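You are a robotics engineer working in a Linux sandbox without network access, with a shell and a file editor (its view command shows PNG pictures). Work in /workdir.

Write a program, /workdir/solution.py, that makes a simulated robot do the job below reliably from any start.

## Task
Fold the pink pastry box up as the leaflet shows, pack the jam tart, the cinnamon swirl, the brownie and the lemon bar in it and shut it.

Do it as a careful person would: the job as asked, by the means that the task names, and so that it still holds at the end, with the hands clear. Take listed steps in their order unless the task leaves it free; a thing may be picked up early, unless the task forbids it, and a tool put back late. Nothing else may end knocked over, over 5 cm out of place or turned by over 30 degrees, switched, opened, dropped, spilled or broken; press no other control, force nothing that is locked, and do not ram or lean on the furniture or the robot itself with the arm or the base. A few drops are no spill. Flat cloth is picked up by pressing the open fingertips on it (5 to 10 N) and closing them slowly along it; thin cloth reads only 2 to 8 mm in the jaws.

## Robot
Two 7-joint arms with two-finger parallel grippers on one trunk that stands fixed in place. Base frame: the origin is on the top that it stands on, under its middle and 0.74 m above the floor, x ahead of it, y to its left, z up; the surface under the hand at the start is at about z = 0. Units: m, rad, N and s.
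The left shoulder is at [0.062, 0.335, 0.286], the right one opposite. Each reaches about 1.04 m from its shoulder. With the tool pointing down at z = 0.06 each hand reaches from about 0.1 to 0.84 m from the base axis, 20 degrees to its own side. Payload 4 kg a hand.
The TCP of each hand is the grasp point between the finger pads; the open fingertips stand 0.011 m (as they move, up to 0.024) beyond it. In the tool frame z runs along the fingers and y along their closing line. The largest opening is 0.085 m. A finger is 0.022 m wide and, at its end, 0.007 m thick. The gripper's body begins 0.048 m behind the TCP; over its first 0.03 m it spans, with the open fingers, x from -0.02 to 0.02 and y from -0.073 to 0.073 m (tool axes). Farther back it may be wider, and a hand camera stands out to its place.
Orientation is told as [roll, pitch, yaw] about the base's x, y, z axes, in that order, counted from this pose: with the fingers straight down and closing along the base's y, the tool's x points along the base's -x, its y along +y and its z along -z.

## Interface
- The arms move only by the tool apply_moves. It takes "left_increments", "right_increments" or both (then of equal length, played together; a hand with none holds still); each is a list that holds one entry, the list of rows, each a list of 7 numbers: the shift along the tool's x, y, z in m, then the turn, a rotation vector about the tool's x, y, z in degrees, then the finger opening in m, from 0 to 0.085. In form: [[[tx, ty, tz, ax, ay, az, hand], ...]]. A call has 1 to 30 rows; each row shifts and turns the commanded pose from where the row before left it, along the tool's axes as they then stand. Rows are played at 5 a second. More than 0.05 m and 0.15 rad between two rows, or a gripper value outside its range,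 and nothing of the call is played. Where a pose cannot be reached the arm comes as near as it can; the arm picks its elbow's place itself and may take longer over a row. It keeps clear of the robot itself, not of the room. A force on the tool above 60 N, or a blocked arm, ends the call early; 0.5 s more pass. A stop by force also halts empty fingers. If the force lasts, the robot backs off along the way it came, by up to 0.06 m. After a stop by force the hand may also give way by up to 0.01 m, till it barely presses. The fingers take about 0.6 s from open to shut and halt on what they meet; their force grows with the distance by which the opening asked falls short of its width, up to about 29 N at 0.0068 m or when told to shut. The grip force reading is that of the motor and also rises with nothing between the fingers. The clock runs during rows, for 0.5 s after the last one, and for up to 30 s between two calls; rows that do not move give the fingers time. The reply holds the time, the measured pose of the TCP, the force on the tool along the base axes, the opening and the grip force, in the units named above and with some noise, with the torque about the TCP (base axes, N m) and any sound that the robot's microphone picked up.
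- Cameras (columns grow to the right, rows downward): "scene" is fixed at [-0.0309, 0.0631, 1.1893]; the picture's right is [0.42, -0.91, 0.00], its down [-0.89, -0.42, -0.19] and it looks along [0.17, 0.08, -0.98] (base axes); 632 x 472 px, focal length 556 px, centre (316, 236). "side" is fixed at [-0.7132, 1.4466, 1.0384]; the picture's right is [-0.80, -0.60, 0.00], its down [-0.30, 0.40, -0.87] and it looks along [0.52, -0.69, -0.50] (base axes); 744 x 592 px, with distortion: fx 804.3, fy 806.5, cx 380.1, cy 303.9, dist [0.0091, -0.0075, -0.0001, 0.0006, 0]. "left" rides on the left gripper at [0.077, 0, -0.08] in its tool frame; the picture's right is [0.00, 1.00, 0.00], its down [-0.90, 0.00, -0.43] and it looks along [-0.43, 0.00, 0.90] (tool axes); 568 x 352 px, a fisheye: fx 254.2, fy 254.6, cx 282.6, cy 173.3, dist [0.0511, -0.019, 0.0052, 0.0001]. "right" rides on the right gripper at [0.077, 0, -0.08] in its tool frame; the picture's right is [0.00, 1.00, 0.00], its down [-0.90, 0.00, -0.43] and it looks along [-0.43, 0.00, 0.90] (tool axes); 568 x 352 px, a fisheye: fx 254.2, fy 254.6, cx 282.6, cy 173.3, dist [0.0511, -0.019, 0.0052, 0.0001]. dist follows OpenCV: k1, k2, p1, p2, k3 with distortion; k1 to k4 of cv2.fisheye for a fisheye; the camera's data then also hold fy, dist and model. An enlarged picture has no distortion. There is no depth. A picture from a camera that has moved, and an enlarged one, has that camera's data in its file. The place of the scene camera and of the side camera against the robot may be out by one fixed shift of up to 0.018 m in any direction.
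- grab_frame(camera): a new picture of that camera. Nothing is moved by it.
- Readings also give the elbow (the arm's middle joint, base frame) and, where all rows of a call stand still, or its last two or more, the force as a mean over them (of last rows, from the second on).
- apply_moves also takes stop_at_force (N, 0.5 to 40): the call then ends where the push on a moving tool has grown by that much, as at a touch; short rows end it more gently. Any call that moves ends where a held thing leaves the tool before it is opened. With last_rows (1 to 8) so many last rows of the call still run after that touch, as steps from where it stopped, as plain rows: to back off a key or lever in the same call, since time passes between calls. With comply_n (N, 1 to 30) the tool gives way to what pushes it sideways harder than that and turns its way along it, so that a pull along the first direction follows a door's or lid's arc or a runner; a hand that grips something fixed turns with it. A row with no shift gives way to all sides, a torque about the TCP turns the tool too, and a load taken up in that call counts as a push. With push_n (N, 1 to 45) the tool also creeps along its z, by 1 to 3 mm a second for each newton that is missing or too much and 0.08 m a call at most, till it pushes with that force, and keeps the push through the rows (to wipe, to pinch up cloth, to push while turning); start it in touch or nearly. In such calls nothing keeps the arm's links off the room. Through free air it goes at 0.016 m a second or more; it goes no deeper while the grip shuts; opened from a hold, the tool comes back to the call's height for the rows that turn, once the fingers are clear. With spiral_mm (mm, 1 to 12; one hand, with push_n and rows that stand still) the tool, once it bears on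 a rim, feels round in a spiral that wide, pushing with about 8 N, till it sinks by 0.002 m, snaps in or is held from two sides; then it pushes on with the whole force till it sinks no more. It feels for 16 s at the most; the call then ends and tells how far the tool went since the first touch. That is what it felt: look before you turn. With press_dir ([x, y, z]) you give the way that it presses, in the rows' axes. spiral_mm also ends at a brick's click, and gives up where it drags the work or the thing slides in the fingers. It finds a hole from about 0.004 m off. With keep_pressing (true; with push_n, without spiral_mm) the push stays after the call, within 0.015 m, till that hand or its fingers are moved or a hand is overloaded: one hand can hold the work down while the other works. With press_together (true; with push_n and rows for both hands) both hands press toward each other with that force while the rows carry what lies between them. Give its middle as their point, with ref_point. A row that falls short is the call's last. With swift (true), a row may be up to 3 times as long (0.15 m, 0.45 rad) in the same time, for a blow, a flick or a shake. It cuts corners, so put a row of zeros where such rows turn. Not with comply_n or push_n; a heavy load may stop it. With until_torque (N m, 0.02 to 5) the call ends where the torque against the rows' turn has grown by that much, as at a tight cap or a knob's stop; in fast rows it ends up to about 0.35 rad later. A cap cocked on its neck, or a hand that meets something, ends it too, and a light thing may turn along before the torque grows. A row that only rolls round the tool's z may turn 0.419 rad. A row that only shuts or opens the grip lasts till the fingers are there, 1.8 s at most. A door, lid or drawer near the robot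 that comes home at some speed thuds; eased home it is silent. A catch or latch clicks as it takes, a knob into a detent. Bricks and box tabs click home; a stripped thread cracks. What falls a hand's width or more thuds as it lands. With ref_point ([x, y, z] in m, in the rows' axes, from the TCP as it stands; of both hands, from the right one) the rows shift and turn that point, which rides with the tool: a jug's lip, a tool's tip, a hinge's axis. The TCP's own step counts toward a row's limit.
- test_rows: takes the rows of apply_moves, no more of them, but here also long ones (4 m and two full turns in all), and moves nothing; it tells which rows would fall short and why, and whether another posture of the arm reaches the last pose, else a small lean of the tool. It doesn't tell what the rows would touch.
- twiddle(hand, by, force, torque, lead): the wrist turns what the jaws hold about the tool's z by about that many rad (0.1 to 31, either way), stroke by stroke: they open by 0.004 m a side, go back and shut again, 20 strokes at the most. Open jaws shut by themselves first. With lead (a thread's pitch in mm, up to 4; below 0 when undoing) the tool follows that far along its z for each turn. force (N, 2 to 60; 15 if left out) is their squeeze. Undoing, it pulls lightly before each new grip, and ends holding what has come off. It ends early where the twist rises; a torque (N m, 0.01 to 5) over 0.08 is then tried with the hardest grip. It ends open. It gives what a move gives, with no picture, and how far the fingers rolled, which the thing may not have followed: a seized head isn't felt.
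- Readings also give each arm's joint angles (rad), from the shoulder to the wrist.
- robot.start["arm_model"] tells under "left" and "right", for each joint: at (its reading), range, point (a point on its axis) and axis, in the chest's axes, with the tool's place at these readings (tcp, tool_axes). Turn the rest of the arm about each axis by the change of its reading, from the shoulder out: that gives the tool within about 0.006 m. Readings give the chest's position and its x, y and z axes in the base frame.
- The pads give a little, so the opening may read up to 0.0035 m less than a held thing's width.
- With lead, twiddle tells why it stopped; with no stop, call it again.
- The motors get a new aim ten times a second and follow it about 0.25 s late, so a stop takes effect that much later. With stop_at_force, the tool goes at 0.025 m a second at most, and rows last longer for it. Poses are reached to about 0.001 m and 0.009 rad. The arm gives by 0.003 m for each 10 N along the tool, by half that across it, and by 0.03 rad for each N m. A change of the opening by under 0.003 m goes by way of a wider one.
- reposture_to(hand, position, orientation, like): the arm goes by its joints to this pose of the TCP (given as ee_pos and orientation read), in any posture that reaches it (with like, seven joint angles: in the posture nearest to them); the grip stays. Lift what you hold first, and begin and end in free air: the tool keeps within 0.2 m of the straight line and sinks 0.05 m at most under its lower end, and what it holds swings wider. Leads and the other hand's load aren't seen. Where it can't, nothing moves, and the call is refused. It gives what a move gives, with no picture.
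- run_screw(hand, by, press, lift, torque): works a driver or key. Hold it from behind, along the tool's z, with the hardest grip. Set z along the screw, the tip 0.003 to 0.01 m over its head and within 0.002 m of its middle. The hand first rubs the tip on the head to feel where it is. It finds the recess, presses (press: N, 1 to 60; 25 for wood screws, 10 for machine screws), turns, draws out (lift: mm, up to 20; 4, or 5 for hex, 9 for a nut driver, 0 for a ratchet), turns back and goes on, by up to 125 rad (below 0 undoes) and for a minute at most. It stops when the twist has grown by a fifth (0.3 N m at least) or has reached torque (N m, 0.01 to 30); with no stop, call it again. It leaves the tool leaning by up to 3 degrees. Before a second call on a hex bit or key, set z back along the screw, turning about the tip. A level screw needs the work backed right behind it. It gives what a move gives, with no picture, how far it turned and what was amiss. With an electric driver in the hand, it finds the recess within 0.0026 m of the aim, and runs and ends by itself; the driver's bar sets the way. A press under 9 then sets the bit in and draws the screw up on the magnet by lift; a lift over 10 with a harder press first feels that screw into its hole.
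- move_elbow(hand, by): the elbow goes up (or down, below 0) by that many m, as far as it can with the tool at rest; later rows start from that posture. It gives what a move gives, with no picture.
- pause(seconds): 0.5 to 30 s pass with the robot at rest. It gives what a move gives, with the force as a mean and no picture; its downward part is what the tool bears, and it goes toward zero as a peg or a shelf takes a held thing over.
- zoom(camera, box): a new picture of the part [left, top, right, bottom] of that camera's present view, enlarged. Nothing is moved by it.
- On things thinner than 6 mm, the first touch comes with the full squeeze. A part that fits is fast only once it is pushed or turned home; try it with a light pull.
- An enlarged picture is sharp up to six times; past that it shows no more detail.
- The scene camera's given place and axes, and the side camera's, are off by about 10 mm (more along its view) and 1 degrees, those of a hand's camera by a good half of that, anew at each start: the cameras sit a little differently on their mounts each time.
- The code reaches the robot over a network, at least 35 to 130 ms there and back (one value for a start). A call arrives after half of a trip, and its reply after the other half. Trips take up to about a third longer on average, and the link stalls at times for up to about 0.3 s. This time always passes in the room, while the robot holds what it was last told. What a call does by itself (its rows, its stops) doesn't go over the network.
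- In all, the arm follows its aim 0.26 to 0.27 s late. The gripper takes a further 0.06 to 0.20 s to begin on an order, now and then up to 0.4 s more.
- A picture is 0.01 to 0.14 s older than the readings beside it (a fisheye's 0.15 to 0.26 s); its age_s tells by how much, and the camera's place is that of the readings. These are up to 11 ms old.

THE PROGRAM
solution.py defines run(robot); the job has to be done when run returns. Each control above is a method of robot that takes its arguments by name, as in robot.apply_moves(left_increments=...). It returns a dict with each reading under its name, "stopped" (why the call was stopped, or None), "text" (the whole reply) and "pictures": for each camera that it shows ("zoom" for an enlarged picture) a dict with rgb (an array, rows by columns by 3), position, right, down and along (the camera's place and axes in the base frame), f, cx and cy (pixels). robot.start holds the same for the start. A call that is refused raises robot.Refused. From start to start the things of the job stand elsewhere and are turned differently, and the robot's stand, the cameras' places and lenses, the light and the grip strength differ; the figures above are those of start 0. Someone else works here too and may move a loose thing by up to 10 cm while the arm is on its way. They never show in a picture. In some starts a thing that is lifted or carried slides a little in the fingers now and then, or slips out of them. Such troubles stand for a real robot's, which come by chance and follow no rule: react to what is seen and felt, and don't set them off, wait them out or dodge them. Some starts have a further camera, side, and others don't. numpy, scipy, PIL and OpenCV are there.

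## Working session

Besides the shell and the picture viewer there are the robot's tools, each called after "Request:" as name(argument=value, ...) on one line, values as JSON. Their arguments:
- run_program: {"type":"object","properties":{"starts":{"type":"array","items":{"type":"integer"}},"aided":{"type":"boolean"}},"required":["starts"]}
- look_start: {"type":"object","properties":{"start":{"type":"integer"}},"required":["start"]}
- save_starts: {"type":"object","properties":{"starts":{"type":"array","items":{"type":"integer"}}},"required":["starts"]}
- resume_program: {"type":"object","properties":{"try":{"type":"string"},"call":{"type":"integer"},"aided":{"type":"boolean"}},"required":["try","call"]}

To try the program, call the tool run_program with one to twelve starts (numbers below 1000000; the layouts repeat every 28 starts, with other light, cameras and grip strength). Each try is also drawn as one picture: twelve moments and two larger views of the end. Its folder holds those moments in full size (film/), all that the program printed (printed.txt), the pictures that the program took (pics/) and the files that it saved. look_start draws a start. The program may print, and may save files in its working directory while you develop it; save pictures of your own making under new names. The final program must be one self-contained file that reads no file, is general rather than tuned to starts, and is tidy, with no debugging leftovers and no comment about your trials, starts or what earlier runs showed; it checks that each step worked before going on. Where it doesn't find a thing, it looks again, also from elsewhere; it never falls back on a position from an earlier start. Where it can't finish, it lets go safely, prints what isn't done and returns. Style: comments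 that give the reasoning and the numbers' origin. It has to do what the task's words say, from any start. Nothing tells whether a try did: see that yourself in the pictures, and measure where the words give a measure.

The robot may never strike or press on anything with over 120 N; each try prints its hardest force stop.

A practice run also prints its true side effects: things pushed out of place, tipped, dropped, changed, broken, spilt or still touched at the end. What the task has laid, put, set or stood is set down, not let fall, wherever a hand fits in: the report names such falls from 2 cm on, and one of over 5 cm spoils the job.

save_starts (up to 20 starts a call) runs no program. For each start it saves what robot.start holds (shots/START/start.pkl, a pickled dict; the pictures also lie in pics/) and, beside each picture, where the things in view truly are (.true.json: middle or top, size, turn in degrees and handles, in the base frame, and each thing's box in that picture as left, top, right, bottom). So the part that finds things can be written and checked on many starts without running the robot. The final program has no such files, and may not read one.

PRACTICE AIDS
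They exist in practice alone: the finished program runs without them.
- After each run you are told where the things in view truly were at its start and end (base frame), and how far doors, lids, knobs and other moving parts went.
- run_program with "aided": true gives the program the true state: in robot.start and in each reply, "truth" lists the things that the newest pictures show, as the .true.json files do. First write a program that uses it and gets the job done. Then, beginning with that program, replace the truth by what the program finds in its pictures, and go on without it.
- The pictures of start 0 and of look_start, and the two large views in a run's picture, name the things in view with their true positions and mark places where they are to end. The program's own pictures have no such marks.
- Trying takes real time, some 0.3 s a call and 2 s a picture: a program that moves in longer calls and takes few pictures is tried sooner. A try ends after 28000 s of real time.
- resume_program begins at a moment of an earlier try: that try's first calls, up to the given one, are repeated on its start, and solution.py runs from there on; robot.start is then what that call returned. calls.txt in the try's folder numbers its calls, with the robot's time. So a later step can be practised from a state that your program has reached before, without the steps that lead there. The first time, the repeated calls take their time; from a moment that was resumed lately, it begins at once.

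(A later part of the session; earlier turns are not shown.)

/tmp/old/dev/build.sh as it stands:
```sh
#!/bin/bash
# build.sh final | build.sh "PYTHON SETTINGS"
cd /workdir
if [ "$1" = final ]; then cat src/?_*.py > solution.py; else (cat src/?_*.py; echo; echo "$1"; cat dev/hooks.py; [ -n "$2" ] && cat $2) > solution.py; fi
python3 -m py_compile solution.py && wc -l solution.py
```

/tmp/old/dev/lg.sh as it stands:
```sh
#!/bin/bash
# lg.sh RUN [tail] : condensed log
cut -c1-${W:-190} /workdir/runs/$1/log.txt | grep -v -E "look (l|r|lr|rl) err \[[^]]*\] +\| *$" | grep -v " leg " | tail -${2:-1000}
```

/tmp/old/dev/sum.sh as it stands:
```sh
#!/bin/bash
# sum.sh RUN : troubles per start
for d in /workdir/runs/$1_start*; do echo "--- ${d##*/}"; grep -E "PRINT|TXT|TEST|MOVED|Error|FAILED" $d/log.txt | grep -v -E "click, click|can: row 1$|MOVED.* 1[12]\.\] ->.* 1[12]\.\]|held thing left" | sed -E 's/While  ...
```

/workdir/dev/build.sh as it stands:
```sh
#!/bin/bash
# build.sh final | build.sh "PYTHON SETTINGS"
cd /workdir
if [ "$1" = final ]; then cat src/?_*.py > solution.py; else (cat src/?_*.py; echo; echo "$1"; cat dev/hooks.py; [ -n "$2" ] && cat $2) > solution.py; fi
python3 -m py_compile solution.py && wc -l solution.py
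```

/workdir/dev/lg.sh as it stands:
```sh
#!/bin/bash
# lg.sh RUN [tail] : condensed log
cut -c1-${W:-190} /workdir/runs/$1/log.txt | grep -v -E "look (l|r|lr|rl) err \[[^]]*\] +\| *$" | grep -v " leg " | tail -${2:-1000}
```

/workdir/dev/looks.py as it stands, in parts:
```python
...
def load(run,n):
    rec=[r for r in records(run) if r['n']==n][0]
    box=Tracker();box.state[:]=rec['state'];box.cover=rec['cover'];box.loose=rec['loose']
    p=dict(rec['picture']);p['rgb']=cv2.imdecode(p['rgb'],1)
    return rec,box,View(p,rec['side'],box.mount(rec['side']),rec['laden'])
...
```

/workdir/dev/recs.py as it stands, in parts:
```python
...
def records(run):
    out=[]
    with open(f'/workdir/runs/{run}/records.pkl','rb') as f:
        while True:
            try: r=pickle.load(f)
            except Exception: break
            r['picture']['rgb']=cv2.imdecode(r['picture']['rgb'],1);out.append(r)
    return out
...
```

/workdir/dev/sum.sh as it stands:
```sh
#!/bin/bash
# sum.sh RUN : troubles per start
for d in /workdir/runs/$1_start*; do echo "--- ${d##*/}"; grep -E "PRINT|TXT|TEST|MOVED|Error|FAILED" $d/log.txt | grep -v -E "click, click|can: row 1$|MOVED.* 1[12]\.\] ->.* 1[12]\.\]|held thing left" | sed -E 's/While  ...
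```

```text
truly, parts that move: pink pastry box lid flap turns from 90 (shut) to 0 (open) degrees: 0 at the start, -2.4 to 113.4 on the way, 87 at the end; pink pastry box lid turns from 90 (shut) to 0 (open) degrees: 0 at the start, -0.8 to 92.9 on the way, 92.9 at the end; pink pastry box left lid wing turns from 90 (shut) to 0 (open) degrees: 0 at the start, 0 to 150.8 on the way, 89.1 at the end; pink pastry box right lid wing turns from 90 (shut) to 0 (open) degrees: 0 at the start, 0 to 152 on the way, 89.4 at the end; pink pastry box back wall turns from 90 (shut) to 0 (open) degrees: -0 at the start, -0.1 to 90.5 on the way, 87.8 at the end; pink pastry box left back ear turns from 90 (shut) to 0 (open) degrees: 0 at the start, -14.7 to 149.7 on the way, 89.5 at the end; pink pastry box right back ear turns from 90 (shut) to 0 (open) degrees: 0 at the start, -8.5 to 147.4 on the way, 89.5 at the end; pink pastry box left side turns from 90 (shut) to 0 (open) degrees: -0 at the start, -0 to 145 on the way, 89.9 at the end

start 240: the program ran to its end; ended at 1355 s after 571 calls; force stops 0; side effects: none; picture: runs/064_start240/film.png
truly, at the start (base frame, m): pink pastry box middle [0.19, -0.099, 0.001], turned -123.0 degrees; jam tart middle [0.226, -0.501, 0.017], turned -123.0 degrees; pink pastry box inside top [0.191, -0.1, 0.002], turned -123.0 degrees; cinnamon swirl middle [0.184, -0.574, 0.017], turned -83.0 degrees; brownie middle [0.304, -0.553, 0.017], turned -115.0 degrees; lemon bar middle [0.261, -0.624, 0.017], turned 157.0 degrees; pink pastry box left lid wing middle [0.401, -0.121, 0.001], turned to 0.0 degrees (shut 90.0, open 0.0); pink pastry box left back ear middle [0.327, -0.061, 0.001], turned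 to 0.0 degrees (shut 90.0, open 0.0); pink pastry box lid middle [0.344, -0.201, 0.001], turned to 0.0 degrees (shut 90.0, open 0.0); pink pastry box lid flap middle [0.416, -0.249, 0.001], turned to 0.0 degrees (shut 90.0, open 0.0); pastry box leaflet middle [0.484, 0.184, 0.133], turned -83.0 degrees; serving slate middle [0.243, -0.562, 0.004], turned -123.0 degrees; pink pastry box back wall middle [0.269, -0.151, 0.001], turned to -0.0 degrees (shut 90.0, open 0.0); pink pastry box left side middle [0.249, -0.009, 0.001], turned to -0.0 degrees (shut 90.0, open 0.0); pink pastry box right lid wing middle [0.293, -0.285, 0.001], turned to 0.0 degrees (shut 90.0, open 0.0); pink pastry box right back ear middle [0.209, -0.241, 0.001], turned to 0.0 degrees (shut 90.0, open 0.0)
truly, at the end (base frame, m): pink pastry box middle [0.254, -0.156, 0.001], turned -124.0 degrees; jam tart middle [0.226, -0.501, 0.017], turned -123.0 degrees; pink pastry box inside top [0.255, -0.156, 0.002], turned -124.0 degrees; cinnamon swirl middle [0.184, -0.574, 0.017], turned -83.0 degrees; brownie middle [0.304, -0.553, 0.017], turned -115.0 degrees; lemon bar middle [0.261, -0.624, 0.017], turned 157.0 degrees; pink pastry box left side middle [0.3, -0.089, 0.028], turned to 89.1 degrees (shut 90.0, open 0.0); pink pastry box left back ear middle [0.338, -0.149, 0.028], turned to 87.7 degrees (shut 90.0, open 0.0); pink pastry box wall top middle [0.2, -0.119, 0.055], turned to 88.5 degrees (shut 90.0, open 0.0); pink pastry box left front ear middle [0.229, -0.076, 0.028], turned to 89.6 degrees (shut 90.0, open 0.0); pink pastry box inner wall middle [0.202, -0.121, 0.029], turned to 90.7 degrees (shut 90.0, open 0.0); pink pastry box left lid wing middle [0.446, -0.194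, 0.048], turned to 90.7 degrees (shut 90.0, open 0.0); pink pastry box front wall middle [0.198, -0.118, 0.028], turned to 89.5 degrees (shut 90.0, open 0.0); pink pastry box right back ear middle [0.278, -0.235, 0.028], turned to 89.7 degrees (shut 90.0, open 0.0); pink pastry box back wall middle [0.331, -0.209, 0.007], turned to 12.9 degrees (shut 90.0, open 0.0); pink pastry box right front ear middle [0.171, -0.162, 0.028], turned to 89.6 degrees (shut 90.0, open 0.0)
truly, parts that move: pink pastry box left lid wing turns from 90 (shut) to 0 (open) degrees: 0 at the start, 0 to 153.8 on the way, 90.7 at the end; pink pastry box left back ear turns from 90 (shut) to 0 (open) degrees: 0 at the start, -6.9 to 150.4 on the way, 87.7 at the end; pink pastry box lid turns from 90 (shut) to 0 (open) degrees: 0 at the start, -0.6 to 6.9 on the way, -0.3 at the end; pink pastry box lid flap turns from 90 (shut) to 0 (open) degrees: 0 at the start, -2.7 to 119.1 on the way, 69.5 at the end; pink pastry box back wall turns from 90 (shut) to 0 (open) degrees: -0 at the start, -0.2 to 88.4 on the way, 12.9 at the end; pink pastry box left side turns from 90 (shut) to 0 (open) degrees: -0 at the start, -0 to 141.1 on the way, 89.1 at the end; pink pastry box right lid wing turns from 90 (shut) to 0 (open) degrees: 0 at the start, 0 to 149 on the way, 88.2 at the end; pink pastry box right back ear turns from 90 (shut) to 0 (open) degrees: 0 at the start, -10.5 to 153.1 on the way, 89.7 at the end

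start 241: the program ran to its end; ended at 1274 s after 569 calls; force stops 0; side effects: none; picture: runs/064_start241/film.png
truly, at the start (base frame, m): pink pastry box middle [0.14, 0.027, 0.001], turned -99.0 degrees; jam tart middle [0.331, -0.201, 0.017], turned -135.0 degrees; pink pastry box inside top [0.141, 0.027, 0.002], turned -99.0 degrees; cinnamon swirl middle [0.274, -0.262, 0.017], turned -95.0 degrees; brownie middle [0.395, -0.269, 0.017], turned -127.0 degrees; lemon bar middle [0.337, -0.329, 0.017], turned 145.0 degrees; pink pastry box lid flap middle [0.407, -0.016, 0.001], turned to 0.0 degrees (shut 90.0, open 0.0); pink pastry box lid middle [0.322, -0.003, 0.001], turned to 0.0 degrees (shut 90.0, open 0.0); pink pastry box left lid wing middle [0.341, 0.094, 0.001], turned to 0.0 degrees (shut 90.0, open 0.0); pink pastry box right lid wing middle [0.31, -0.1, 0.001], turned to 0.0 degrees (shut 90.0, open 0.0); pink pastry box back wall middle [0.233, 0.012, 0.001], turned to -0.0 degrees (shut 90.0, open 0.0); pink pastry box left back ear middle [0.249, 0.119, 0.001], turned to 0.0 degrees (shut 90.0, open 0.0); pink pastry box right back ear middle [0.215, -0.094, 0.001], turned to 0.0 degrees (shut 90.0, open 0.0); serving slate middle [0.334, -0.264, 0.004], turned -135.0 degrees; pink pastry box left side middle [0.157, 0.134, 0.001], turned to -0.0 degrees (shut 90.0, open 0.0); pink pastry box right side middle [0.122, -0.079, 0.001], turned to -0.0 degrees (shut 90.0, open 0.0)
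truly, at the end (base frame, m): pink pastry box middle [0.179, 0.116, 0.001], turned -100.0 degrees; jam tart middle [0.198, 0.08, 0.011], turned 119.0 degrees; pink pastry box inside top [0.18, 0.116, 0.002], turned -100.0 degrees; cinnamon swirl middle [0.215, 0.135, 0.011], turned 83.0 degrees; brownie middle [0.175, 0.164, 0.011], turned -116.0 degrees; pink pastry box wall top middle [0.115, 0.128, 0.055], turned to 90.3 degrees (shut 90.0, open 0.0); pink pastry box front wall middle [0.112, 0.128, 0.028], turned to 89.5 degrees (shut 90.0, open 0.0); pink pastry box lid flap middle [0.121, 0.127, 0.03], turned to 86.6 degrees (shut 90.0, open 0.0); pink pastry box inner wall middle [0.117, 0.128, 0.028], turned to 88.9 degrees (shut 90.0, open 0.0); pink pastry box right front ear middle [0.106, 0.077, 0.028], turned to 89.6 degrees (shut 90.0, open 0.0); pink pastry box lid middle [0.184, 0.115, 0.054], turned to 93.3 degrees (shut 90.0, open 0.0); pink pastry box left front ear middle [0.124, 0.179, 0.028], turned to 89.6 degrees (shut 90.0, open 0.0); pink pastry box right lid wing middle [0.167, 0.04, 0.033], turned to 89.7 degrees (shut 90.0, open 0.0); pink pastry box left lid wing middle [0.195, 0.192, 0.033], turned to 89.3 degrees (shut 90.0, open 0.0); pink pastry box right side middle [0.164, 0.037, 0.028], turned to 89.7 degrees (shut 90.0, open 0.0); pink pastry box left side middle [0.193, 0.196, 0.028], turned to 90.0 degrees (shut 90.0, open 0.0)
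truly, parts that move: pink pastry box lid flap turns from 90 (shut) to 0 (open) degrees: 0 at the start, -1.7 to 122.3 on the way, 86.6 at the end; pink pastry box lid turns from 90 (shut) to 0 (open) degrees: 0 at the start, -0.9 to 93.4 on the way, 93.3 at the end; pink pastry box left lid wing turns from 90 (shut) to 0 (open) degrees: 0 at the start, 0 to 151.9 on the way, 89.3 at the end; pink pastry box right lid wing turns from 90 (shut) to 0 (open) degrees: 0 at the start, 0 to 152.6 on the way, 89.7 at the end; pink pastry box back wall turns from 90 (shut) to 0 (open) degrees: -0 at the start, -0.1 to 90.5 on the way, 87.8 at the end; pink pastry box left back ear turns from 90 (shut) to 0 (open) degrees: 0 at the start, -12.8 to 146.6 on the way, 89.5 at the end; pink pastry box right back ear turns from 90 (shut) to 0 (open) degrees: 0 at the start, -21.3 to 153.2 on the way, 89.5 at the end; pink pastry box left side turns from 90 (shut) to 0 (open) degrees: -0 at the start, -0 to 144 on the way, 90 at the end

start 242: the program ran to its end; ended at 1169 s after 536 calls; force stops 0; side effects: none; picture: runs/064_start242/film.png
truly, at the start (base frame, m): pink pastry box middle [0.267, 0.128, 0.001], turned -64.0 degrees; jam tart middle [0.178, -0.095, 0.017], turned -167.0 degrees; pink pastry box inside top [0.268, 0.128, 0.002], turned -64.0 degrees; cinnamon swirl middle [0.097, -0.118, 0.017], turned -127.0 degrees; brownie middle [0.197, -0.187, 0.017], turned -159.0 degrees; lemon bar middle [0.117, -0.207, 0.017], turned 113.0 degrees; pink pastry box right lid wing middle [0.479, 0.122, 0.001], turned to 0.0 degrees (shut 90.0, open 0.0); pink pastry box right back ear middle [0.399, 0.072, 0.001], turned to 0.0 degrees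 (shut 90.0, open 0.0); pink pastry box lid middle [0.433, 0.209, 0.001], turned to 0.0 degrees (shut 90.0, open 0.0); pink pastry box back wall middle [0.352, 0.169, 0.001], turned to -0.0 degrees (shut 90.0, open 0.0); pink pastry box right side middle [0.315, 0.031, 0.001], turned to -0.0 degrees (shut 90.0, open 0.0); pink pastry box lid flap middle [0.511, 0.247, 0.001], turned to 0.0 degrees (shut 90.0, open 0.0); pink pastry box left lid wing middle [0.393, 0.299, 0.001], turned to 0.0 degrees (shut 90.0, open 0.0); pink pastry box left back ear middle [0.304, 0.266, 0.001], turned to 0.0 degrees (shut 90.0, open 0.0); pink pastry box right front ear middle [0.23, -0.01, 0.001], turned to -0.0 degrees (shut 90.0, open 0.0); pink pastry box left side middle [0.22, 0.225, 0.001], turned to -0.0 degrees (shut 90.0, open 0.0)
truly, at the end (base frame, m): pink pastry box middle [0.379, 0.047, 0.001], turned -174.0 degrees; jam tart middle [0.348, 0.013, 0.011], turned -118.0 degrees; pink pastry box inside top [0.38, 0.045, 0.002], turned -174.0 degrees; cinnamon swirl middle [0.409, 0.016, 0.011], turned -120.0 degrees; brownie middle [0.422, 0.06, 0.011], turned -9.0 degrees; lemon bar middle [0.368, 0.059, 0.011], turned -11.0 degrees; pink pastry box wall top middle [0.372, 0.111, 0.055], turned to 89.2 degrees (shut 90.0, open 0.0); pink pastry box lid flap middle [0.373, 0.105, 0.031], turned to 87.2 degrees (shut 90.0, open 0.0); pink pastry box front wall middle [0.372, 0.114, 0.028], turned to 89.5 degrees (shut 90.0, open 0.0); pink pastry box inner wall middle [0.373, 0.108, 0.028], turned to 90.1 degrees (shut 90.0, open 0.0); pink pastry box lid middle [0.38, 0.041, 0.054], turned to 92.7 degrees (shut 90.0, open 0.0); pink pastry box right front ear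 middle [0.321, 0.106, 0.028], turned to 89.6 degrees (shut 90.0, open 0.0); pink pastry box left front ear middle [0.424, 0.117, 0.028], turned to 89.6 degrees (shut 90.0, open 0.0); pink pastry box right lid wing middle [0.302, 0.036, 0.034], turned to 88.6 degrees (shut 90.0, open 0.0); pink pastry box right side middle [0.299, 0.038, 0.028], turned to 89.7 degrees (shut 90.0, open 0.0); pink pastry box right back ear middle [0.334, -0.024, 0.028], turned to 89.6 degrees (shut 90.0, open 0.0)
truly, parts that move: pink pastry box right lid wing turns from 90 (shut) to 0 (open) degrees: 0 at the start, 0 to 150.5 on the way, 88.6 at the end; pink pastry box right back ear turns from 90 (shut) to 0 (open) degrees: 0 at the start, -14.9 to 153 on the way, 89.6 at the end; pink pastry box lid turns from 90 (shut) to 0 (open) degrees: 0 at the start, -0.8 to 92.7 on the way, 92.7 at the end; pink pastry box back wall turns from 90 (shut) to 0 (open) degrees: -0 at the start, -0.4 to 90.5 on the way, 87.8 at the end; pink pastry box right side turns from 90 (shut) to 0 (open) degrees: -0 at the start, -0 to 145.1 on the way, 89.7 at the end; pink pastry box lid flap turns from 90 (shut) to 0 (open) degrees: 0 at the start, -2 to 115.5 on the way, 87.2 at the end; pink pastry box left lid wing turns from 90 (shut) to 0 (open) degrees: 0 at the start, 0 to 151.3 on the way, 88.7 at the end; pink pastry box left back ear turns from 90 (shut) to 0 (open) degrees: 0 at the start, -13.3 to 156.1 on the way, 89.7 at the end

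start 245: the program ran to its end; ended at 1310 s after 560 calls; force stops 0; side effects: none; picture: runs/064_start245/film.png
truly, at the start (base frame, m): pink pastry box middle [0.393, -0.261, 0.001], turned 87.0 degrees; jam tart middle [0.191, -0.505, 0.017], turned -149.0 degrees; pink pastry box inside top [0.392, -0.261, 0.002], turned 87.0 degrees; cinnamon swirl middle [0.12, -0.551, 0.017], turned -109.0 degrees; brownie middle [0.237, -0.587, 0.017], turned -141.0 degrees; lemon bar middle [0.166, -0.631, 0.017], turned 131.0 degrees; pink pastry box right side middle [0.4, -0.153, 0.001], turned to -0.0 degrees (shut 90.0, open 0.0); serving slate middle [0.179, -0.568, 0.004], turned -149.0 degrees; pink pastry box right back ear middle [0.306, -0.148, 0.001], turned to 0.0 degrees (shut 90.0, open 0.0); pink pastry box right front ear middle [0.493, -0.159, 0.001], turned to -0.0 degrees (shut 90.0, open 0.0); pastry box leaflet middle [0.425, 0.236, 0.133], turned -73.0 degrees; pink pastry box right lid wing middle [0.211, -0.152, 0.001], turned to 0.0 degrees (shut 90.0, open 0.0); pink pastry box back wall middle [0.299, -0.255, 0.001], turned to -0.0 degrees (shut 90.0, open 0.0); pink pastry box front wall middle [0.487, -0.266, 0.001], turned to -0.0 degrees (shut 90.0, open 0.0); pink pastry box lid middle [0.209, -0.25, 0.001], turned to 0.0 degrees (shut 90.0, open 0.0); pink pastry box wall top middle [0.517, -0.268, 0.001], turned to -0.0 degrees (shut 90.0, open 0.0)
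truly, at the end (base frame, m): pink pastry box middle [0.248, -0.138, 0.001], turned -123.0 degrees; pink pastry box inside top [0.249, -0.139, 0.002], turned -123.0 degrees; cinnamon swirl middle [0.289, -0.136, 0.011], turned 128.0 degrees; lemon bar middle [0.231, -0.14, 0.011], turned -137.0 degrees; pink pastry box lid middle [0.253, -0.141, 0.055], turned to 92.4 degrees (shut 90.0, open 0.0); pink pastry box left lid wing middle [0.292, -0.074, 0.034], turned to 88.8 degrees (shut 90.0, open 0.0); pink pastry box wall top middle [0.194, -0.103, 0.055], turned to 89.3 degrees (shut 90.0, open 0.0); pink pastry box left back ear middle [0.331, -0.13, 0.028], turned to 89.5 degrees (shut 90.0, open 0.0); pink pastry box left side middle [0.292, -0.07, 0.028], turned to 89.6 degrees (shut 90.0, open 0.0); pink pastry box back wall middle [0.305, -0.176, 0.028], turned to 87.8 degrees (shut 90.0, open 0.0); pink pastry box right back ear middle [0.274, -0.217, 0.028], turned to 89.5 degrees (shut 90.0, open 0.0); pink pastry box lid flap middle [0.199, -0.106, 0.032], turned to 87.5 degrees (shut 90.0, open 0.0); pink pastry box left front ear middle [0.222, -0.059, 0.028], turned to 89.6 degrees (shut 90.0, open 0.0); pink pastry box inner wall middle [0.196, -0.104, 0.028], turned to 89.9 degrees (shut 90.0, open 0.0); pink pastry box right lid wing middle [0.207, -0.205, 0.034], turned to 89.2 degrees (shut 90.0, open 0.0); pink pastry box front wall middle [0.192, -0.102, 0.028], turned to 89.5 degrees (shut 90.0, open 0.0)
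truly, parts that move: pink pastry box right side turns from 90 (shut) to 0 (open) degrees: -0 at the start, -0 to 144.7 on the way, 90 at the end; pink pastry box right back ear turns from 90 (shut) to 0 (open) degrees: 0 at the start, -14.1 to 151.9 on the way, 89.5 at the end; pink pastry box right front ear turns from 90 (shut) to 0 (open) degrees: -0 at the start, -14.2 to 143.2 on the way, 89.6 at the end; pink pastry box right lid wing turns from 90 (shut) to 0 (open) degrees: 0 at the start, 0 to 151.8 on the way, 89.2 at the end; pink pastry box back wall turns from 90 (shut) to 0 (open) degrees: -0 at the start, -0.4 to 90.5 on the way, 87.8 at the end; pink pastry box front wall turns from 90 (shut) to 0 (open) degrees: -0 at the start, -0.1 to 91 on the way, 89.5 at the end; pink pastry box lid turns from 90 (shut) to 0 (open) degrees: 0 at the start, -0.7 to 92.6 on the way, 92.4 at the end; pink pastry box wall top turns from 90 (shut) to 0 (open) degrees: -0 at the start, -0 to 102.6 on the way, 89.3 at the end

start 246: the program ran to its end; ended at 1211 s after 543 calls; force stops 0; side effects: none; picture: runs/064_start246/film.png
truly, at the start (base frame, m): pink pastry box middle [0.167, 0.165, 0.001], turned -108.0 degrees; jam tart middle [0.301, -0.153, 0.017], turned 142.0 degrees; pink pastry box inside top [0.169, 0.165, 0.002], turned -108.0 degrees; cinnamon swirl middle [0.232, -0.105, 0.017], turned -178.0 degrees; brownie middle [0.243, -0.227, 0.017], turned 150.0 degrees; lemon bar middle [0.176, -0.178, 0.017], turned 62.0 degrees; pink pastry box lid flap middle [0.426, 0.084, 0.001], turned to 0.0 degrees (shut 90.0, open 0.0); pink pastry box lid middle [0.344, 0.11, 0.001], turned to 0.0 degrees (shut 90.0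, open 0.0); pink pastry box left lid wing middle [0.376, 0.202, 0.001], turned to 0.0 degrees (shut 90.0, open 0.0); pink pastry box right lid wing middle [0.317, 0.015, 0.001], turned to 0.0 degrees (shut 90.0, open 0.0); serving slate middle [0.239, -0.166, 0.004], turned 142.0 degrees; pink pastry box back wall middle [0.257, 0.137, 0.001], turned to -0.0 degrees (shut 90.0, open 0.0); pink pastry box left back ear middle [0.289, 0.24, 0.001], turned to 0.0 degrees (shut 90.0, open 0.0); pink pastry box right back ear middle [0.224, 0.034, 0.001], turned to 0.0 degrees (shut 90.0, open 0.0)
truly, at the end (base frame, m): pink pastry box middle [0.474, -0.147, 0.001], turned -5.0 degrees; jam tart middle [0.513, -0.123, 0.011], turned -180.0 degrees; pink pastry box inside top [0.475, -0.146, 0.002], turned -5.0 degrees; cinnamon swirl middle [0.452, -0.11, 0.011], turned -82.0 degrees; brownie middle [0.426, -0.152, 0.011], turned -20.0 degrees; lemon bar middle [0.488, -0.163, 0.011], turned 160.0 degrees; pink pastry box wall top middle [0.468, -0.212, 0.055], turned to 88.9 degrees (shut 90.0, open 0.0); pink pastry box lid flap middle [0.469, -0.206, 0.032], turned to 87.6 degrees (shut 90.0, open 0.0); pink pastry box front wall middle [0.468, -0.214, 0.028], turned to 89.5 degrees (shut 90.0, open 0.0); pink pastry box inner wall middle [0.469, -0.209, 0.029], turned to 90.3 degrees (shut 90.0, open 0.0); pink pastry box right front ear middle [0.52, -0.217, 0.028], turned to 89.6 degrees (shut 90.0, open 0.0); pink pastry box lid middle [0.475, -0.142, 0.055], turned to 92.3 degrees (shut 90.0, open 0.0); pink pastry box left lid wing middle [0.397, -0.138, 0.034], turned to 88.1 degrees (shut 90.0, open 0.0); pink pastry box left side middle [0.393, -0.14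, 0.028], turned to 89.5 degrees (shut 90.0, open 0.0); pink pastry box left back ear middle [0.428, -0.078, 0.028], turned to 89.5 degrees (shut 90.0, open 0.0); pink pastry box right side middle [0.555, -0.155, 0.028], turned to 89.6 degrees (shut 90.0, open 0.0)
truly, parts that move: pink pastry box lid flap turns from 90 (shut) to 0 (open) degrees: 0 at the start, -1.9 to 120.1 on the way, 87.6 at the end; pink pastry box lid turns from 90 (shut) to 0 (open) degrees: 0 at the start, -0.7 to 92.5 on the way, 92.3 at the end; pink pastry box left lid wing turns from 90 (shut) to 0 (open) degrees: 0 at the start, 0 to 149.8 on the way, 88.1 at the end; pink pastry box right lid wing turns from 90 (shut) to 0 (open) degrees: 0 at the start, 0 to 153 on the way, 90.1 at the end; pink pastry box back wall turns from 90 (shut) to 0 (open) degrees: -0 at the start, -0.6 to 90.5 on the way, 87.8 at the end; pink pastry box left back ear turns from 90 (shut) to 0 (open) degrees: 0 at the start, -17.1 to 147.1 on the way, 89.5 at the end; pink pastry box right back ear turns from 90 (shut) to 0 (open) degrees: 0 at the start, -16.9 to 151.8 on the way, 89.5 at the end; pink pastry box right side turns from 90 (shut) to 0 (open) degrees: -0 at the start, -0 to 145.3 on the way, 89.6 at the end

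start 248: the program ran to its end; ended at 1286 s after 561 calls; force stops 1, the hardest at 60 N; side effects: none; picture: runs/064_start248/film.png
truly, at the start (base frame, m): pink pastry box middle [0.306, -0.23, 0.001], turned -84.0 degrees; jam tart middle [0.229, -0.588, 0.017], turned 118.0 degrees; pink pastry box inside top [0.308, -0.23, 0.002], turned -84.0 degrees; cinnamon swirl middle [0.186, -0.516, 0.017], turned 158.0 degrees; brownie middle [0.145, -0.631, 0.017], turned 126.0 degrees; lemon bar middle [0.104, -0.559, 0.017], turned 38.0 degrees; pink pastry box left lid wing middle [0.483, -0.113, 0.001], turned to 0.0 degrees (shut 90.0, open 0.0); pink pastry box left back ear middle [0.388, -0.113, 0.001], turned to 0.0 degrees (shut 90.0, open 0.0); pink pastry box lid middle [0.49, -0.211, 0.001], turned to 0.0 degrees (shut 90.0, open 0.0); pink pastry box back wall middle [0.4, -0.22, 0.001], turned to -0.0 degrees (shut 90.0, open 0.0); pink pastry box left side middle [0.295, -0.123, 0.001], turned to -0.0 degrees (shut 90.0, open 0.0); pink pastry box lid flap middle [0.576, -0.202, 0.001], turned to 0.0 degrees (shut 90.0, open 0.0); serving slate middle [0.167, -0.574, 0.004], turned 118.0 degrees; pink pastry box right lid wing middle [0.504, -0.308, 0.001], turned to 0.0 degrees (shut 90.0, open 0.0); pink pastry box right back ear middle [0.411, -0.327, 0.001], turned to 0.0 degrees (shut 90.0, open 0.0); pink pastry box left front ear middle [0.202, -0.133, 0.001], turned to -0.0 degrees (shut 90.0, open 0.0)
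truly, at the end (base frame, m): pink pastry box middle [0.2, -0.117, 0.001], turned -82.0 degrees; jam tart middle [0.233, -0.148, 0.011], turned -101.0 degrees; cinnamon swirl middle [0.231, -0.088, 0.011], turned 55.0 degrees; brownie middle [0.183, -0.074, 0.011], turned 82.0 degrees; lemon bar middle [0.187, -0.132, 0.011], turned -95.0 degrees; pink pastry box wall top middle [0.135, -0.125, 0.055], turned to 90.4 degrees (shut 90.0, open 0.0); pink pastry box lid middle [0.205, -0.116, 0.054], turned to 93.1 degrees (shut 90.0, open 0.0); pink pastry box front wall middle [0.133, -0.125, 0.028], turned to 89.5 degrees (shut 90.0, open 0.0); pink pastry box lid flap middle [0.141, -0.124, 0.03], turned to 86.8 degrees (shut 90.0, open 0.0); pink pastry box inner wall middle [0.138, -0.125, 0.028], turned to 88.8 degrees (shut 90.0, open 0.0); pink pastry box right front ear middle [0.142, -0.176, 0.028], turned to 89.6 degrees (shut 90.0, open 0.0); pink pastry box right lid wing middle [0.212, -0.194, 0.033], turned to 88.6 degrees (shut 90.0, open 0.0); pink pastry box right back ear middle [0.271, -0.16, 0.028], turned to 89.5 degrees (shut 90.0, open 0.0); pink pastry box right side middle [0.21, -0.197, 0.028], turned to 90.0 degrees (shut 90.0, open 0.0); pink pastry box back wall middle [0.267, -0.107, 0.028], turned to 87.8 degrees (shut 90.0, open 0.0); pink pastry box left lid wing middle [0.192, -0.039, 0.033], turned to 88.1 degrees (shut 90.0, open 0.0)
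truly, parts that move: pink pastry box left lid wing turns from 90 (shut) to 0 (open) degrees: 0 at the start, 0 to 148.2 on the way, 88.1 at the end; pink pastry box left back ear turns from 90 (shut) to 0 (open) degrees: 0 at the start, -16.3 to 151.2 on the way, 89.5 at the end; pink pastry box lid turns from 90 (shut) to 0 (open) degrees: 0 at the start, -0.6 to 93.3 on the way, 93.1 at the end; pink pastry box back wall turns from 90 (shut) to 0 (open) degrees: -0 at the start, -0.1 to 90.5 on the way, 87.8 at the end; pink pastry box left side turns from 90 (shut) to 0 (open) degrees: -0 at the start, -0 to 145.1 on the way, 89.7 at the end; pink pastry box lid flap turns from 90 (shut) to 0 (open) degrees: 0 at the start, -1.7 to 117.5 on the way, 86.8 at the end; pink pastry box right lid wing turns from 90 (shut) to 0 (open) degrees: 0 at the start, 0 to 150.4 on the way, 88.6 at the end; pink pastry box right back ear turns from 90 (shut) to 0 (open) degrees: 0 at the start, -18.3 to 150.5 on the way, 89.5 at the end

start 249: the program ran to its end; ended at 1392 s after 601 calls; force stops 0; side effects: none; picture: runs/064_start249/film.png
truly, at the start (base frame, m): pink pastry box middle [0.116, -0.166, 0.001], turned 10.0 degrees; jam tart middle [0.171, -0.569, 0.017], turned -42.0 degrees; pink pastry box inside top [0.116, -0.165, 0.002], turned 10.0 degrees; cinnamon swirl middle [0.235, -0.622, 0.017], turned -2.0 degrees; brownie middle [0.235, -0.5, 0.017], turned -34.0 degrees; lemon bar middle [0.298, -0.555, 0.017], turned -122.0 degrees; pastry box leaflet middle [0.498, 0.184, 0.133], turned -96.0 degrees; serving slate middle [0.234, -0.561, 0.004], turned -42.0 degrees; pink pastry box right back ear middle [0.207,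 -0.056, 0.001], turned to 0.0 degrees (shut 90.0, open 0.0); pink pastry box right lid wing middle [0.181, 0.036, 0.001], turned to 0.0 degrees (shut 90.0, open 0.0); pink pastry box right side middle [0.223, -0.148, 0.001], turned to -0.0 degrees (shut 90.0, open 0.0); pink pastry box right front ear middle [0.238, -0.24, 0.001], turned to -0.0 degrees (shut 90.0, open 0.0); pink pastry box back wall middle [0.1, -0.073, 0.001], turned to -0.0 degrees (shut 90.0, open 0.0); pink pastry box lid middle [0.085, 0.016, 0.001], turned to 0.0 degrees (shut 90.0, open 0.0)
truly, at the end (base frame, m): pink pastry box middle [0.187, -0.149, 0.001], turned -96.0 degrees; jam tart middle [0.214, -0.186, 0.011], turned -155.0 degrees; pink pastry box inside top [0.188, -0.149, 0.002], turned -96.0 degrees; cinnamon swirl middle [0.221, -0.129, 0.011], turned -178.0 degrees; brownie middle [0.179, -0.103, 0.011], turned 69.0 degrees; lemon bar middle [0.171, -0.162, 0.011], turned 69.0 degrees; pink pastry box wall top middle [0.122, -0.142, 0.055], turned to 89.3 degrees (shut 90.0, open 0.0); pink pastry box lid middle [0.192, -0.149, 0.054], turned to 92.7 degrees (shut 90.0, open 0.0); pink pastry box left front ear middle [0.128, -0.09, 0.028], turned to 89.6 degrees (shut 90.0, open 0.0); pink pastry box left lid wing middle [0.197, -0.071, 0.034], turned to 88.7 degrees (shut 90.0, open 0.0); pink pastry box left side middle [0.195, -0.068, 0.028], turned to 89.5 degrees (shut 90.0, open 0.0); pink pastry box lid flap middle [0.128, -0.143, 0.031], turned to 87.2 degrees (shut 90.0, open 0.0); pink pastry box inner wall middle [0.125, -0.142, 0.028], turned to 89.9 degrees (shut 90.0, open 0.0); pink pastry box front wall middle [0.12, -0.142, 0.028], turned to 89.5 degrees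 (shut 90.0, open 0.0); pink pastry box left back ear middle [0.257, -0.103, 0.028], turned to 89.5 degrees (shut 90.0, open 0.0); pink pastry box right front ear middle [0.117, -0.194, 0.028], turned to 89.6 degrees (shut 90.0, open 0.0)
truly, parts that move: pink pastry box right back ear turns from 90 (shut) to 0 (open) degrees: 0 at the start, -9.5 to 153.8 on the way, 89.5 at the end; pink pastry box right lid wing turns from 90 (shut) to 0 (open) degrees: 0 at the start, 0 to 151.7 on the way, 88.9 at the end; pink pastry box right side turns from 90 (shut) to 0 (open) degrees: -0 at the start, -0 to 142.4 on the way, 89.6 at the end; pink pastry box right front ear turns from 90 (shut) to 0 (open) degrees: -0 at the start, -9.5 to 144.6 on the way, 89.6 at the end; pink pastry box back wall turns from 90 (shut) to 0 (open) degrees: -0 at the start, -0.1 to 90.5 on the way, 87.8 at the end; pink pastry box lid turns from 90 (shut) to 0 (open) degrees: 0 at the start, -0.7 to 92.7 on the way, 92.7 at the end; pink pastry box inner wall turns from 90 (shut) to 0 (open) degrees: -0 at the start, -0.1 to 91.8 on the way, 89.9 at the end; pink pastry box wall top turns from 90 (shut) to 0 (open) degrees: -0 at the start, -0.1 to 101.2 on the way, 89.3 at the end

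start 250: the program ran to its end; ended at 1398 s after 610 calls; force stops 0; side effects: none; picture: runs/064_start250/film.png
truly, at the start (base frame, m): pink pastry box middle [0.168, 0.149, 0.001], turned 47.0 degrees; jam tart middle [0.257, -0.283, 0.017], turned 18.0 degrees; pink pastry box inside top [0.167, 0.15, 0.002], turned 47.0 degrees; cinnamon swirl middle [0.336, -0.254, 0.017], turned 58.0 degrees; brownie middle [0.231, -0.193, 0.017], turned 26.0 degrees; lemon bar middle [0.309, -0.166, 0.017], turned -62.0 degrees; serving slate middle [0.283, -0.225, 0.004], turned 18.0 degrees; pink pastry box inner wall middle [0.28, 0.046, 0.001], turned to -0.0 degrees (shut 90.0, open 0.0); pink pastry box wall top middle [0.259, 0.066, 0.001], turned to -0.0 degrees (shut 90.0, open 0.0); pink pastry box right front ear middle [0.31, 0.165, 0.001], turned to -0.0 degrees (shut 90.0, open 0.0)
truly, at the end (base frame, m): pink pastry box middle [0.166, 0.089, 0.001], turned -106.0 degrees; jam tart middle [0.184, 0.048, 0.011], turned 95.0 degrees; pink pastry box inside top [0.168, 0.089, 0.002], turned -106.0 degrees; cinnamon swirl middle [0.206, 0.102, 0.011], turned -106.0 degrees; brownie middle [0.167, 0.136, 0.011], turned 59.0 degrees; lemon bar middle [0.144, 0.076, 0.011], turned 59.0 degrees; pink pastry box wall top middle [0.104, 0.107, 0.055], turned to 88.9 degrees (shut 90.0, open 0.0); pink pastry box front wall middle [0.102, 0.108, 0.028], turned to 89.5 degrees (shut 90.0, open 0.0); pink pastry box inner wall middle [0.107, 0.106, 0.029], turned to 90.4 degrees (shut 90.0, open 0.0); pink pastry box lid flap middle [0.109, 0.106, 0.026], turned to 86.7 degrees (shut 90.0, open 0.0); pink pastry box lid middle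 [0.17, 0.088, 0.052], turned to 93.3 degrees (shut 90.0, open 0.0); pink pastry box right front ear middle [0.09, 0.057, 0.028], turned to 89.6 degrees (shut 90.0, open 0.0); pink pastry box left front ear middle [0.118, 0.157, 0.028], turned to 89.6 degrees (shut 90.0, open 0.0); pink pastry box left lid wing middle [0.19, 0.164, 0.031], turned to 88.1 degrees (shut 90.0, open 0.0); pink pastry box left back ear middle [0.243, 0.122, 0.028], turned to 89.6 degrees (shut 90.0, open 0.0); pink pastry box left side middle [0.189, 0.167, 0.028], turned to 89.5 degrees (shut 90.0, open 0.0)
truly, parts that move: pink pastry box inner wall turns from 90 (shut) to 0 (open) degrees: -0 at the start, -0 to 99.4 on the way, 90.4 at the end; pink pastry box wall top turns from 90 (shut) to 0 (open) degrees: -0 at the start, -0 to 102.5 on the way, 88.9 at the end; pink pastry box right front ear turns from 90 (shut) to 0 (open) degrees: -0 at the start, -13.6 to 145.6 on the way, 89.6 at the end; pink pastry box front wall turns from 90 (shut) to 0 (open) degrees: -0 at the start, -0.1 to 90.8 on the way, 89.5 at the end; pink pastry box right side turns from 90 (shut) to 0 (open) degrees: -0 at the start, -0 to 144.4 on the way, 89.6 at the end; pink pastry box left front ear turns from 90 (shut) to 0 (open) degrees: -0 at the start, -10.4 to 145 on the way, 89.6 at the end; pink pastry box left side turns from 90 (shut) to 0 (open) degrees: -0 at the start, -0 to 142.9 on the way, 89.5 at the end; pink pastry box back wall turns from 90 (shut) to 0 (open) degrees: -0 at the start, -0.5 to 90.5 on the way, 89.3 at the end
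```

```bash
cd /workdir; cp -r src dev/src_064; dev/build.sh final; dev/sum.sh 064
```

```text
2149 solution.py
--- 064_start206
[1359 #608] PRINT The box is folded, packed and shut.
--- 064_start234
[1326 #610] PRINT The box is folded, packed and shut.
--- 064_start240
[994 #423]    MOVED pastry box leaflet [484. 184. 133.] -> [495. 213. 133.] -80.0 0
[1157 #495] PRINT pack the pastries: the brownie is not where it was.
[1352 #569] PRINT Not done pack the pastries; get under t
--- 064_start241
[1116 #499]    MOVED jam tart [ 331. -201.   17.] -> [ 312. -266.   17.] -143.0 0
[1118 #501] PRINT pack the pastries: the jam tart is not between the fingers.
[1247 #558]    MOVED pink pastry box [187. 115.   1.] -> [179. 117.   1.] -100.0 0
[1269 #567] PRINT The box is folded, packed and shut.
--- 064_start242
[1165 #534] PRINT The box is folded, packed and shut.
--- 064_start245
[1306 #558] PRINT The box is folded, packed and shut.
--- 064_start246
[1208 #541] PRINT The box is folded, packed and shut.
--- 064_start248
[738 #316]    TXT stopped in row 9 (right hand): the force on the tool passed its limit at 60 N (the readings are from after the stop); the commanded 
[738 #316] PRINT raise the back wall: the left hand met something.
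[1282 #559] PRINT The box is folded, packed and shut.
--- 064_start249
[1387 #599] PRINT The box is folded, packed and shut.
--- 064_start250
[1327 #576]    MOVED cinnamon swirl [253. 139.  11.] -> [212. 100.  13.] -106.0 1
[1327 #576]    MOVED brownie [237. 188.  11.] -> [173. 134.  13.] 59.0 1
[1394 #608] PRINT The box is folded, packed and shut.
--- 064_start251
[1040 #450] PRINT pack the pastries: the brownie is not between the fingers.
[1203 #521]    MOVED lemon bar [171. 100.   9.] -> [118.  95.   9.] 2.0 0
[1209 #524] PRINT pack the pastries: the lemon bar is not between the fingers.
[1441 #632]   INSPECT r FAILED 
[1467 #635] PRINT The box is folded, packed and shut.
```

```bash
cd /workdir; W=170 dev/lg.sh 064_start240 62 | head -48
```

```text
[807 #338] choose back wall r [0. 0.] hold [25. -5. 90. 12.] [ 493.8 -169.4   77.1] -> [ 493.8 -169.4  157.1] (6.1s)
[834 #348] choose back wall r [0. 0.] hold [25. -5. 90. 12.] [ 494.3 -169.3  156.6] -> stay (0.1s)
[889 #381]   INSPECT r err [-0.7 -1.1 -0.6] | B=14 Fl=42 | 
[889 #381] == fold the lid's wings real 1392
[889 #381] choose left wing r [360.   0.] hold [ 55. 185.  90.  12.] [ 495.1 -173.3  156.4] -> [ 475.1 -173.3  136.4] (6.2s)
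[911 #391] choose left wing r [360.   0.] hold [ 55. 185.  90.  12.] [ 474.8 -173.7  135.8] -> stay (0.2s)
[977 #421]   INSPECT r err [ 0.2  2.  -0. ] | Lbe=88 B=13 Fl=42 | 
[977 #421] choose right wing r [180.   0.] hold [-47. 190.   0.  12.] [ 472.5 -177.3  136. ] -> [ 292.5 -157.3  256. ] (7.1s)
[994 #423]    MOVED pastry box leaflet [484. 184. 133.] -> [495. 213. 133.] -80.0 0
[1014 #433] choose right wing r [180.   0.] hold [-47. 190.   0.  12.] [ 293.5 -157.9  256.2] -> stay (0.0s)
[1074 #461]   INSPECT l err [-1.2  0.9 -0.3] | Lbe=88 B=13 Rw=88 Fl=42 | 
[1074 #461] == fold the lid's flap real 1674
[1074 #461] choose flap r [270.   0.] hold [ -5. 140.   0.  12.] [ 295.1 -157.   255.7] -> [ 255.1 -157.   235.7] (6.5s)
[1095 #470] choose flap r [270.   0.] hold [ -5. 140.   0.  12.] [ 254.3 -155.1  235.6] -> stay (0.0s)
[1139 #489]   INSPECT l err [-1.1 -0.8 -0.6] | Lbe=88 B=13 Rw=88 Fl=70 | 
[1139 #489] == pack the pastries real 1784
[1146 #491]   locate brownie False err None true [ 304. -553. -115.] 0.017 0
[1151 #493]   locate brownie True err [ 23. 448. -77.] true [ 304. -553. -115.] 0.017 0
[1151 #493]   locate brownie False err [ 23. 448. -77.] true [ 304. -553. -115.] 0.017 0
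[1157 #495]   locate brownie False err [ 23. 448. -77.] true [ 304. -553. -115.] 0.017 0
[1157 #495] PRINT While trying to pack the pastries: the brownie is not where it was.
[1164 #499]   INSPECT l err [-1.4 -0.8 -0.5] | Lbe=88 B=13 Rw=88 Fl=70 | 
[1168 #501]   locate brownie False err [ 23. 448. -77.] true [ 304. -553. -115.] 0.017 0
[1174 #504]   locate brownie False err [ 23. 448. -77.] true [ 304. -553. -115.] 0.017 0
[1179 #506]   locate brownie False err [ 23. 448. -77.] true [ 304. -553. -115.] 0.017 0
[1184 #508]   locate brownie True err [ 23. 448. -77.] true [ 304. -553. -115.] 0.017 0
[1184 #508]   locate brownie False err [ 23. 448. -77.] true [ 304. -553. -115.] 0.017 0
[1191 #510]   locate brownie False err [ 23. 448. -77.] true [ 304. -553. -115.] 0.017 0
[1191 #510] PRINT While trying to pack the pastries: the brownie is not where it was.
[1198 #514]   INSPECT r err [-0.5 -1.2 -0.5] | Lbe=88 B=13 Rw=88 Fl=70 | 
[1202 #516]   locate brownie False err [ 23. 448. -77.] true [ 304. -553. -115.] 0.017 0
[1209 #519]   locate brownie False err [ 23. 448. -77.] true [ 304. -553. -115.] 0.017 0
[1214 #521]   locate brownie False err [ 23. 448. -77.] true [ 304. -553. -115.] 0.017 0
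[1219 #523]   locate brownie True err [ 23. 446. -77.] true [ 304. -553. -115.] 0.017 0
[1219 #523]   locate brownie True err [-14. 470. -80.] true [ 304. -553. -115.] 0.017 0
[1232 #526]   locate brownie False err [-14. 470. -80.] true [ 304. -553. -115.] 0.017 0
[1232 #526] PRINT While trying to pack the pastries: the brownie is not where it was.
[1242 #530]   INSPECT r err [-0.3 -1.5 -0.4] | Lbe=88 B=13 Rw=88 Fl=70 | 
[1246 #532]   locate brownie False err [-14. 470. -80.] true [ 304. -553. -115.] 0.017 0
[1251 #534]   locate brownie True err [-111.  475.  -53.] true [ 304. -553. -115.] 0.017 0
[1251 #534]   locate brownie False err [-111.  475.  -53.] true [ 304. -553. -115.] 0.017 0
[1264 #538]   locate brownie False err [-111.  475.  -53.] true [ 304. -553. -115.] 0.017 0
[1264 #538] PRINT While trying to pack the pastries: the brownie is not where it was.
[1271 #542]   INSPECT l err [-1.6 -1.  -0.4] | Lbe=88 B=13 Rw=88 Fl=70 | 
[1277 #544]   locate brownie False err [-111.  475.  -53.] true [ 304. -553. -115.] 0.017 0
[1282 #546]   locate brownie False err [-111.  475.  -53.] true [ 304. -553. -115.] 0.017 0
[1290 #548]   locate brownie False err [-111.  475.  -53.] true [ 304. -553. -115.] 0.017 0
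[1296 #550]   locate brownie True err [ 21. 448. -77.] true [ 304. -553. -115.] 0.017 0
```

```bash
cd /workdir; W=260 dev/lg.sh 064_start248 | grep -B5 -A5 "passed its limit"; awk '{n=substr($1,2)+0} n>=308&&n<=319' runs/064_start248/verbose.txt | sed -E 's/ +/ /g; s/\[ /[/g' | cut -c1-190
```

```text
[636 #269] == get hold of the lid real 967
[636 #269] choose flap l [270.   0.] hold [ -5. 160.   0.  12.] [ 416.5 -257.1  -22.5] -> stay (0.0s)
[707 #301]   INSPECT r err [ 0.3  0.5 -0.3] | Fl=45 | 
[707 #301] == raise the back wall real 1070
[707 #301] choose back wall l [180.   0.] hold [-0. -5. 90. 12.] [ 417.4 -256.6  -22.3] -> stay (0.1s)
[738 #316]    TXT stopped in row 9 (right hand): the force on the tool passed its limit at 60 N (the readings are from after the stop); the commanded pose is now the measured one
[738 #316] PRINT While trying to raise the back wall: the left hand met something.
[744 #321]   INSPECT l err [-0.3 -0.2 -0.4] | L=2 Fl=47 | 
[752 #323]   INSPECT lr err [-0.1 -0.2 -0.4] | Fl=47 | 
[752 #323] choose back wall l [180.   0.] hold [-0. -5. 90. 12.] [ 415.8 -258.1  -22.4] -> stay (0.1s)
[809 #355]   INSPECT l err [-0.1 -1.3 -0.6] | B=58 Fl=40 | 
#308 725 sink r [-0.6 1.1 71.5] F [-0.5 -0.9 -0.3] g 0.3/19 | [415 -260 95] q [20 25 24 126 -41 33 -75]
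#309 728 sink r [-0.8 -1. 8. ] F [-0.1 -0.4 -0.8] g 0.3/20 | [414 -262 32] q [11 34 13 129 -55 22 -61]
#310 730 pin r [-0.4 -0.8 3.5] F [-2.8 -1.9 21.8] g 0.3/14 | [414 -262 27] q [10 35 11 129 -57 21 -59]
#314 732 sink l [1.6 260.4 75.3] F [0.5 0.3 -0.4] g 59.9/0 | [516 -16 94] q [28 48 -17 75 15 58 -25]
#315 736 sink l [0.9 259.9 3.8] F [-0.2 -0.3 0.1] g 59.9/0 | [515 -16 22] q [29 55 -15 77 16 51 -26]
#316 738 move l [1.3 248.3 16.6] F [0.1 -1.4 0.5] g 2.1/18 L=2 Fl=88 STOP | [511 -27 41] q [30 53 -15 76 15 53 -27]
#317 739 let_go l [1.4 249.3 16.8] F [0.5 1.1 0.9] g 21.9/0 L=2 Fl=73 | [512 -26 40] q [30 53 -15 76 15 53 -27]
#318 740 rise l [2.3 249.4 126.8] F [-0. -0.4 0.5] g 21.9/0 L=2 Fl=73 | [512 -28 150] q [30 45 -17 70 13 67 -25]
#319 742 rise r [-1.5 0.2 127.1] F [0.7 -0.4 1.3] g 0.3/19 L=2 Fl=47 | [413 -262 151] q [26 18 31 123 -31 42 -86]
```

```bash
cd /workdir; head -8 runs/064_start240/log.txt | cut -c1-200; cat dev/recs.py | head -30; cat > /tmp/s.py <<'EOF'
import pickle,cv2,numpy as np
f=open('/workdir/runs/064_start240/records.pkl','rb');R=[pickle.load(f) for _ in range(6)]
im=[cv2.imdecode(r['picture']['rgb'],1)[...,::-1] for r in R]
cv2.imwrite('/tmp/sv.png',cv2.resize(np.vstack([np.hstack(im[:3]),np.hstack(im[3:])]),None,fx=.8,fy=.8,interpolation=cv2.INTER_AREA))
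EOF
python3 /tmp/s.py
```

```text
[26 #14]   look-search rlrrll err [ 1.6 -0.1 -0.3]  | 
[71 #28]   look-search rlrrllrlrrll err [ 2.1  0.1 -0.2]  | 
[117 #43]   look-search rlrrllrlrrllrlrrll err [ 1.2  0.4 -0.3]  | 
[117 #43]   locate brownie False err None true [ 304. -553. -115.] 0.017 0
[117 #43]   locate lemon bar False err None true [ 261. -624.  157.] 0.017 0
[117 #43]   locate cinnamon swirl False err None true [ 184. -574.  -83.] 0.017 0
[117 #43]   locate jam tart False err None true [ 226. -501. -123.] 0.017 0
[117 #43] survey [ 189.7 -100.3 -123.3] slate [498.  56.  96.] [None, None, None, None] (33.3s)
import pickle,cv2,numpy as np
def records(run):
    out=[]
    with open(f'/workdir/runs/{run}/records.pkl','rb') as f:
        while True:
            try: r=pickle.load(f)
            except Exception: break
            r['picture']['rgb']=cv2.imdecode(r['picture']['rgb'],1);out.append(r)
    return out
if __name__=='__main__':
    import sys
    R=[r for r in records(sys.argv[1]) if r['n'] in map(int,sys.argv[2:])]
    ims=[r['picture']['rgb'][...,::-1].copy() for r in R]
    for im,r in zip(ims,R): cv2.putText(im,str(r['n']),(5,20),0,.7,(0,255,255),2)
    c=min(3,len(ims));ims+=[0*ims[0]]*(-len(ims)%c)
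    cv2.imwrite('/tmp/v.png',np.vstack([np.hstack(ims[i:i+c]) for i in range(0,len(ims),c)]))
```

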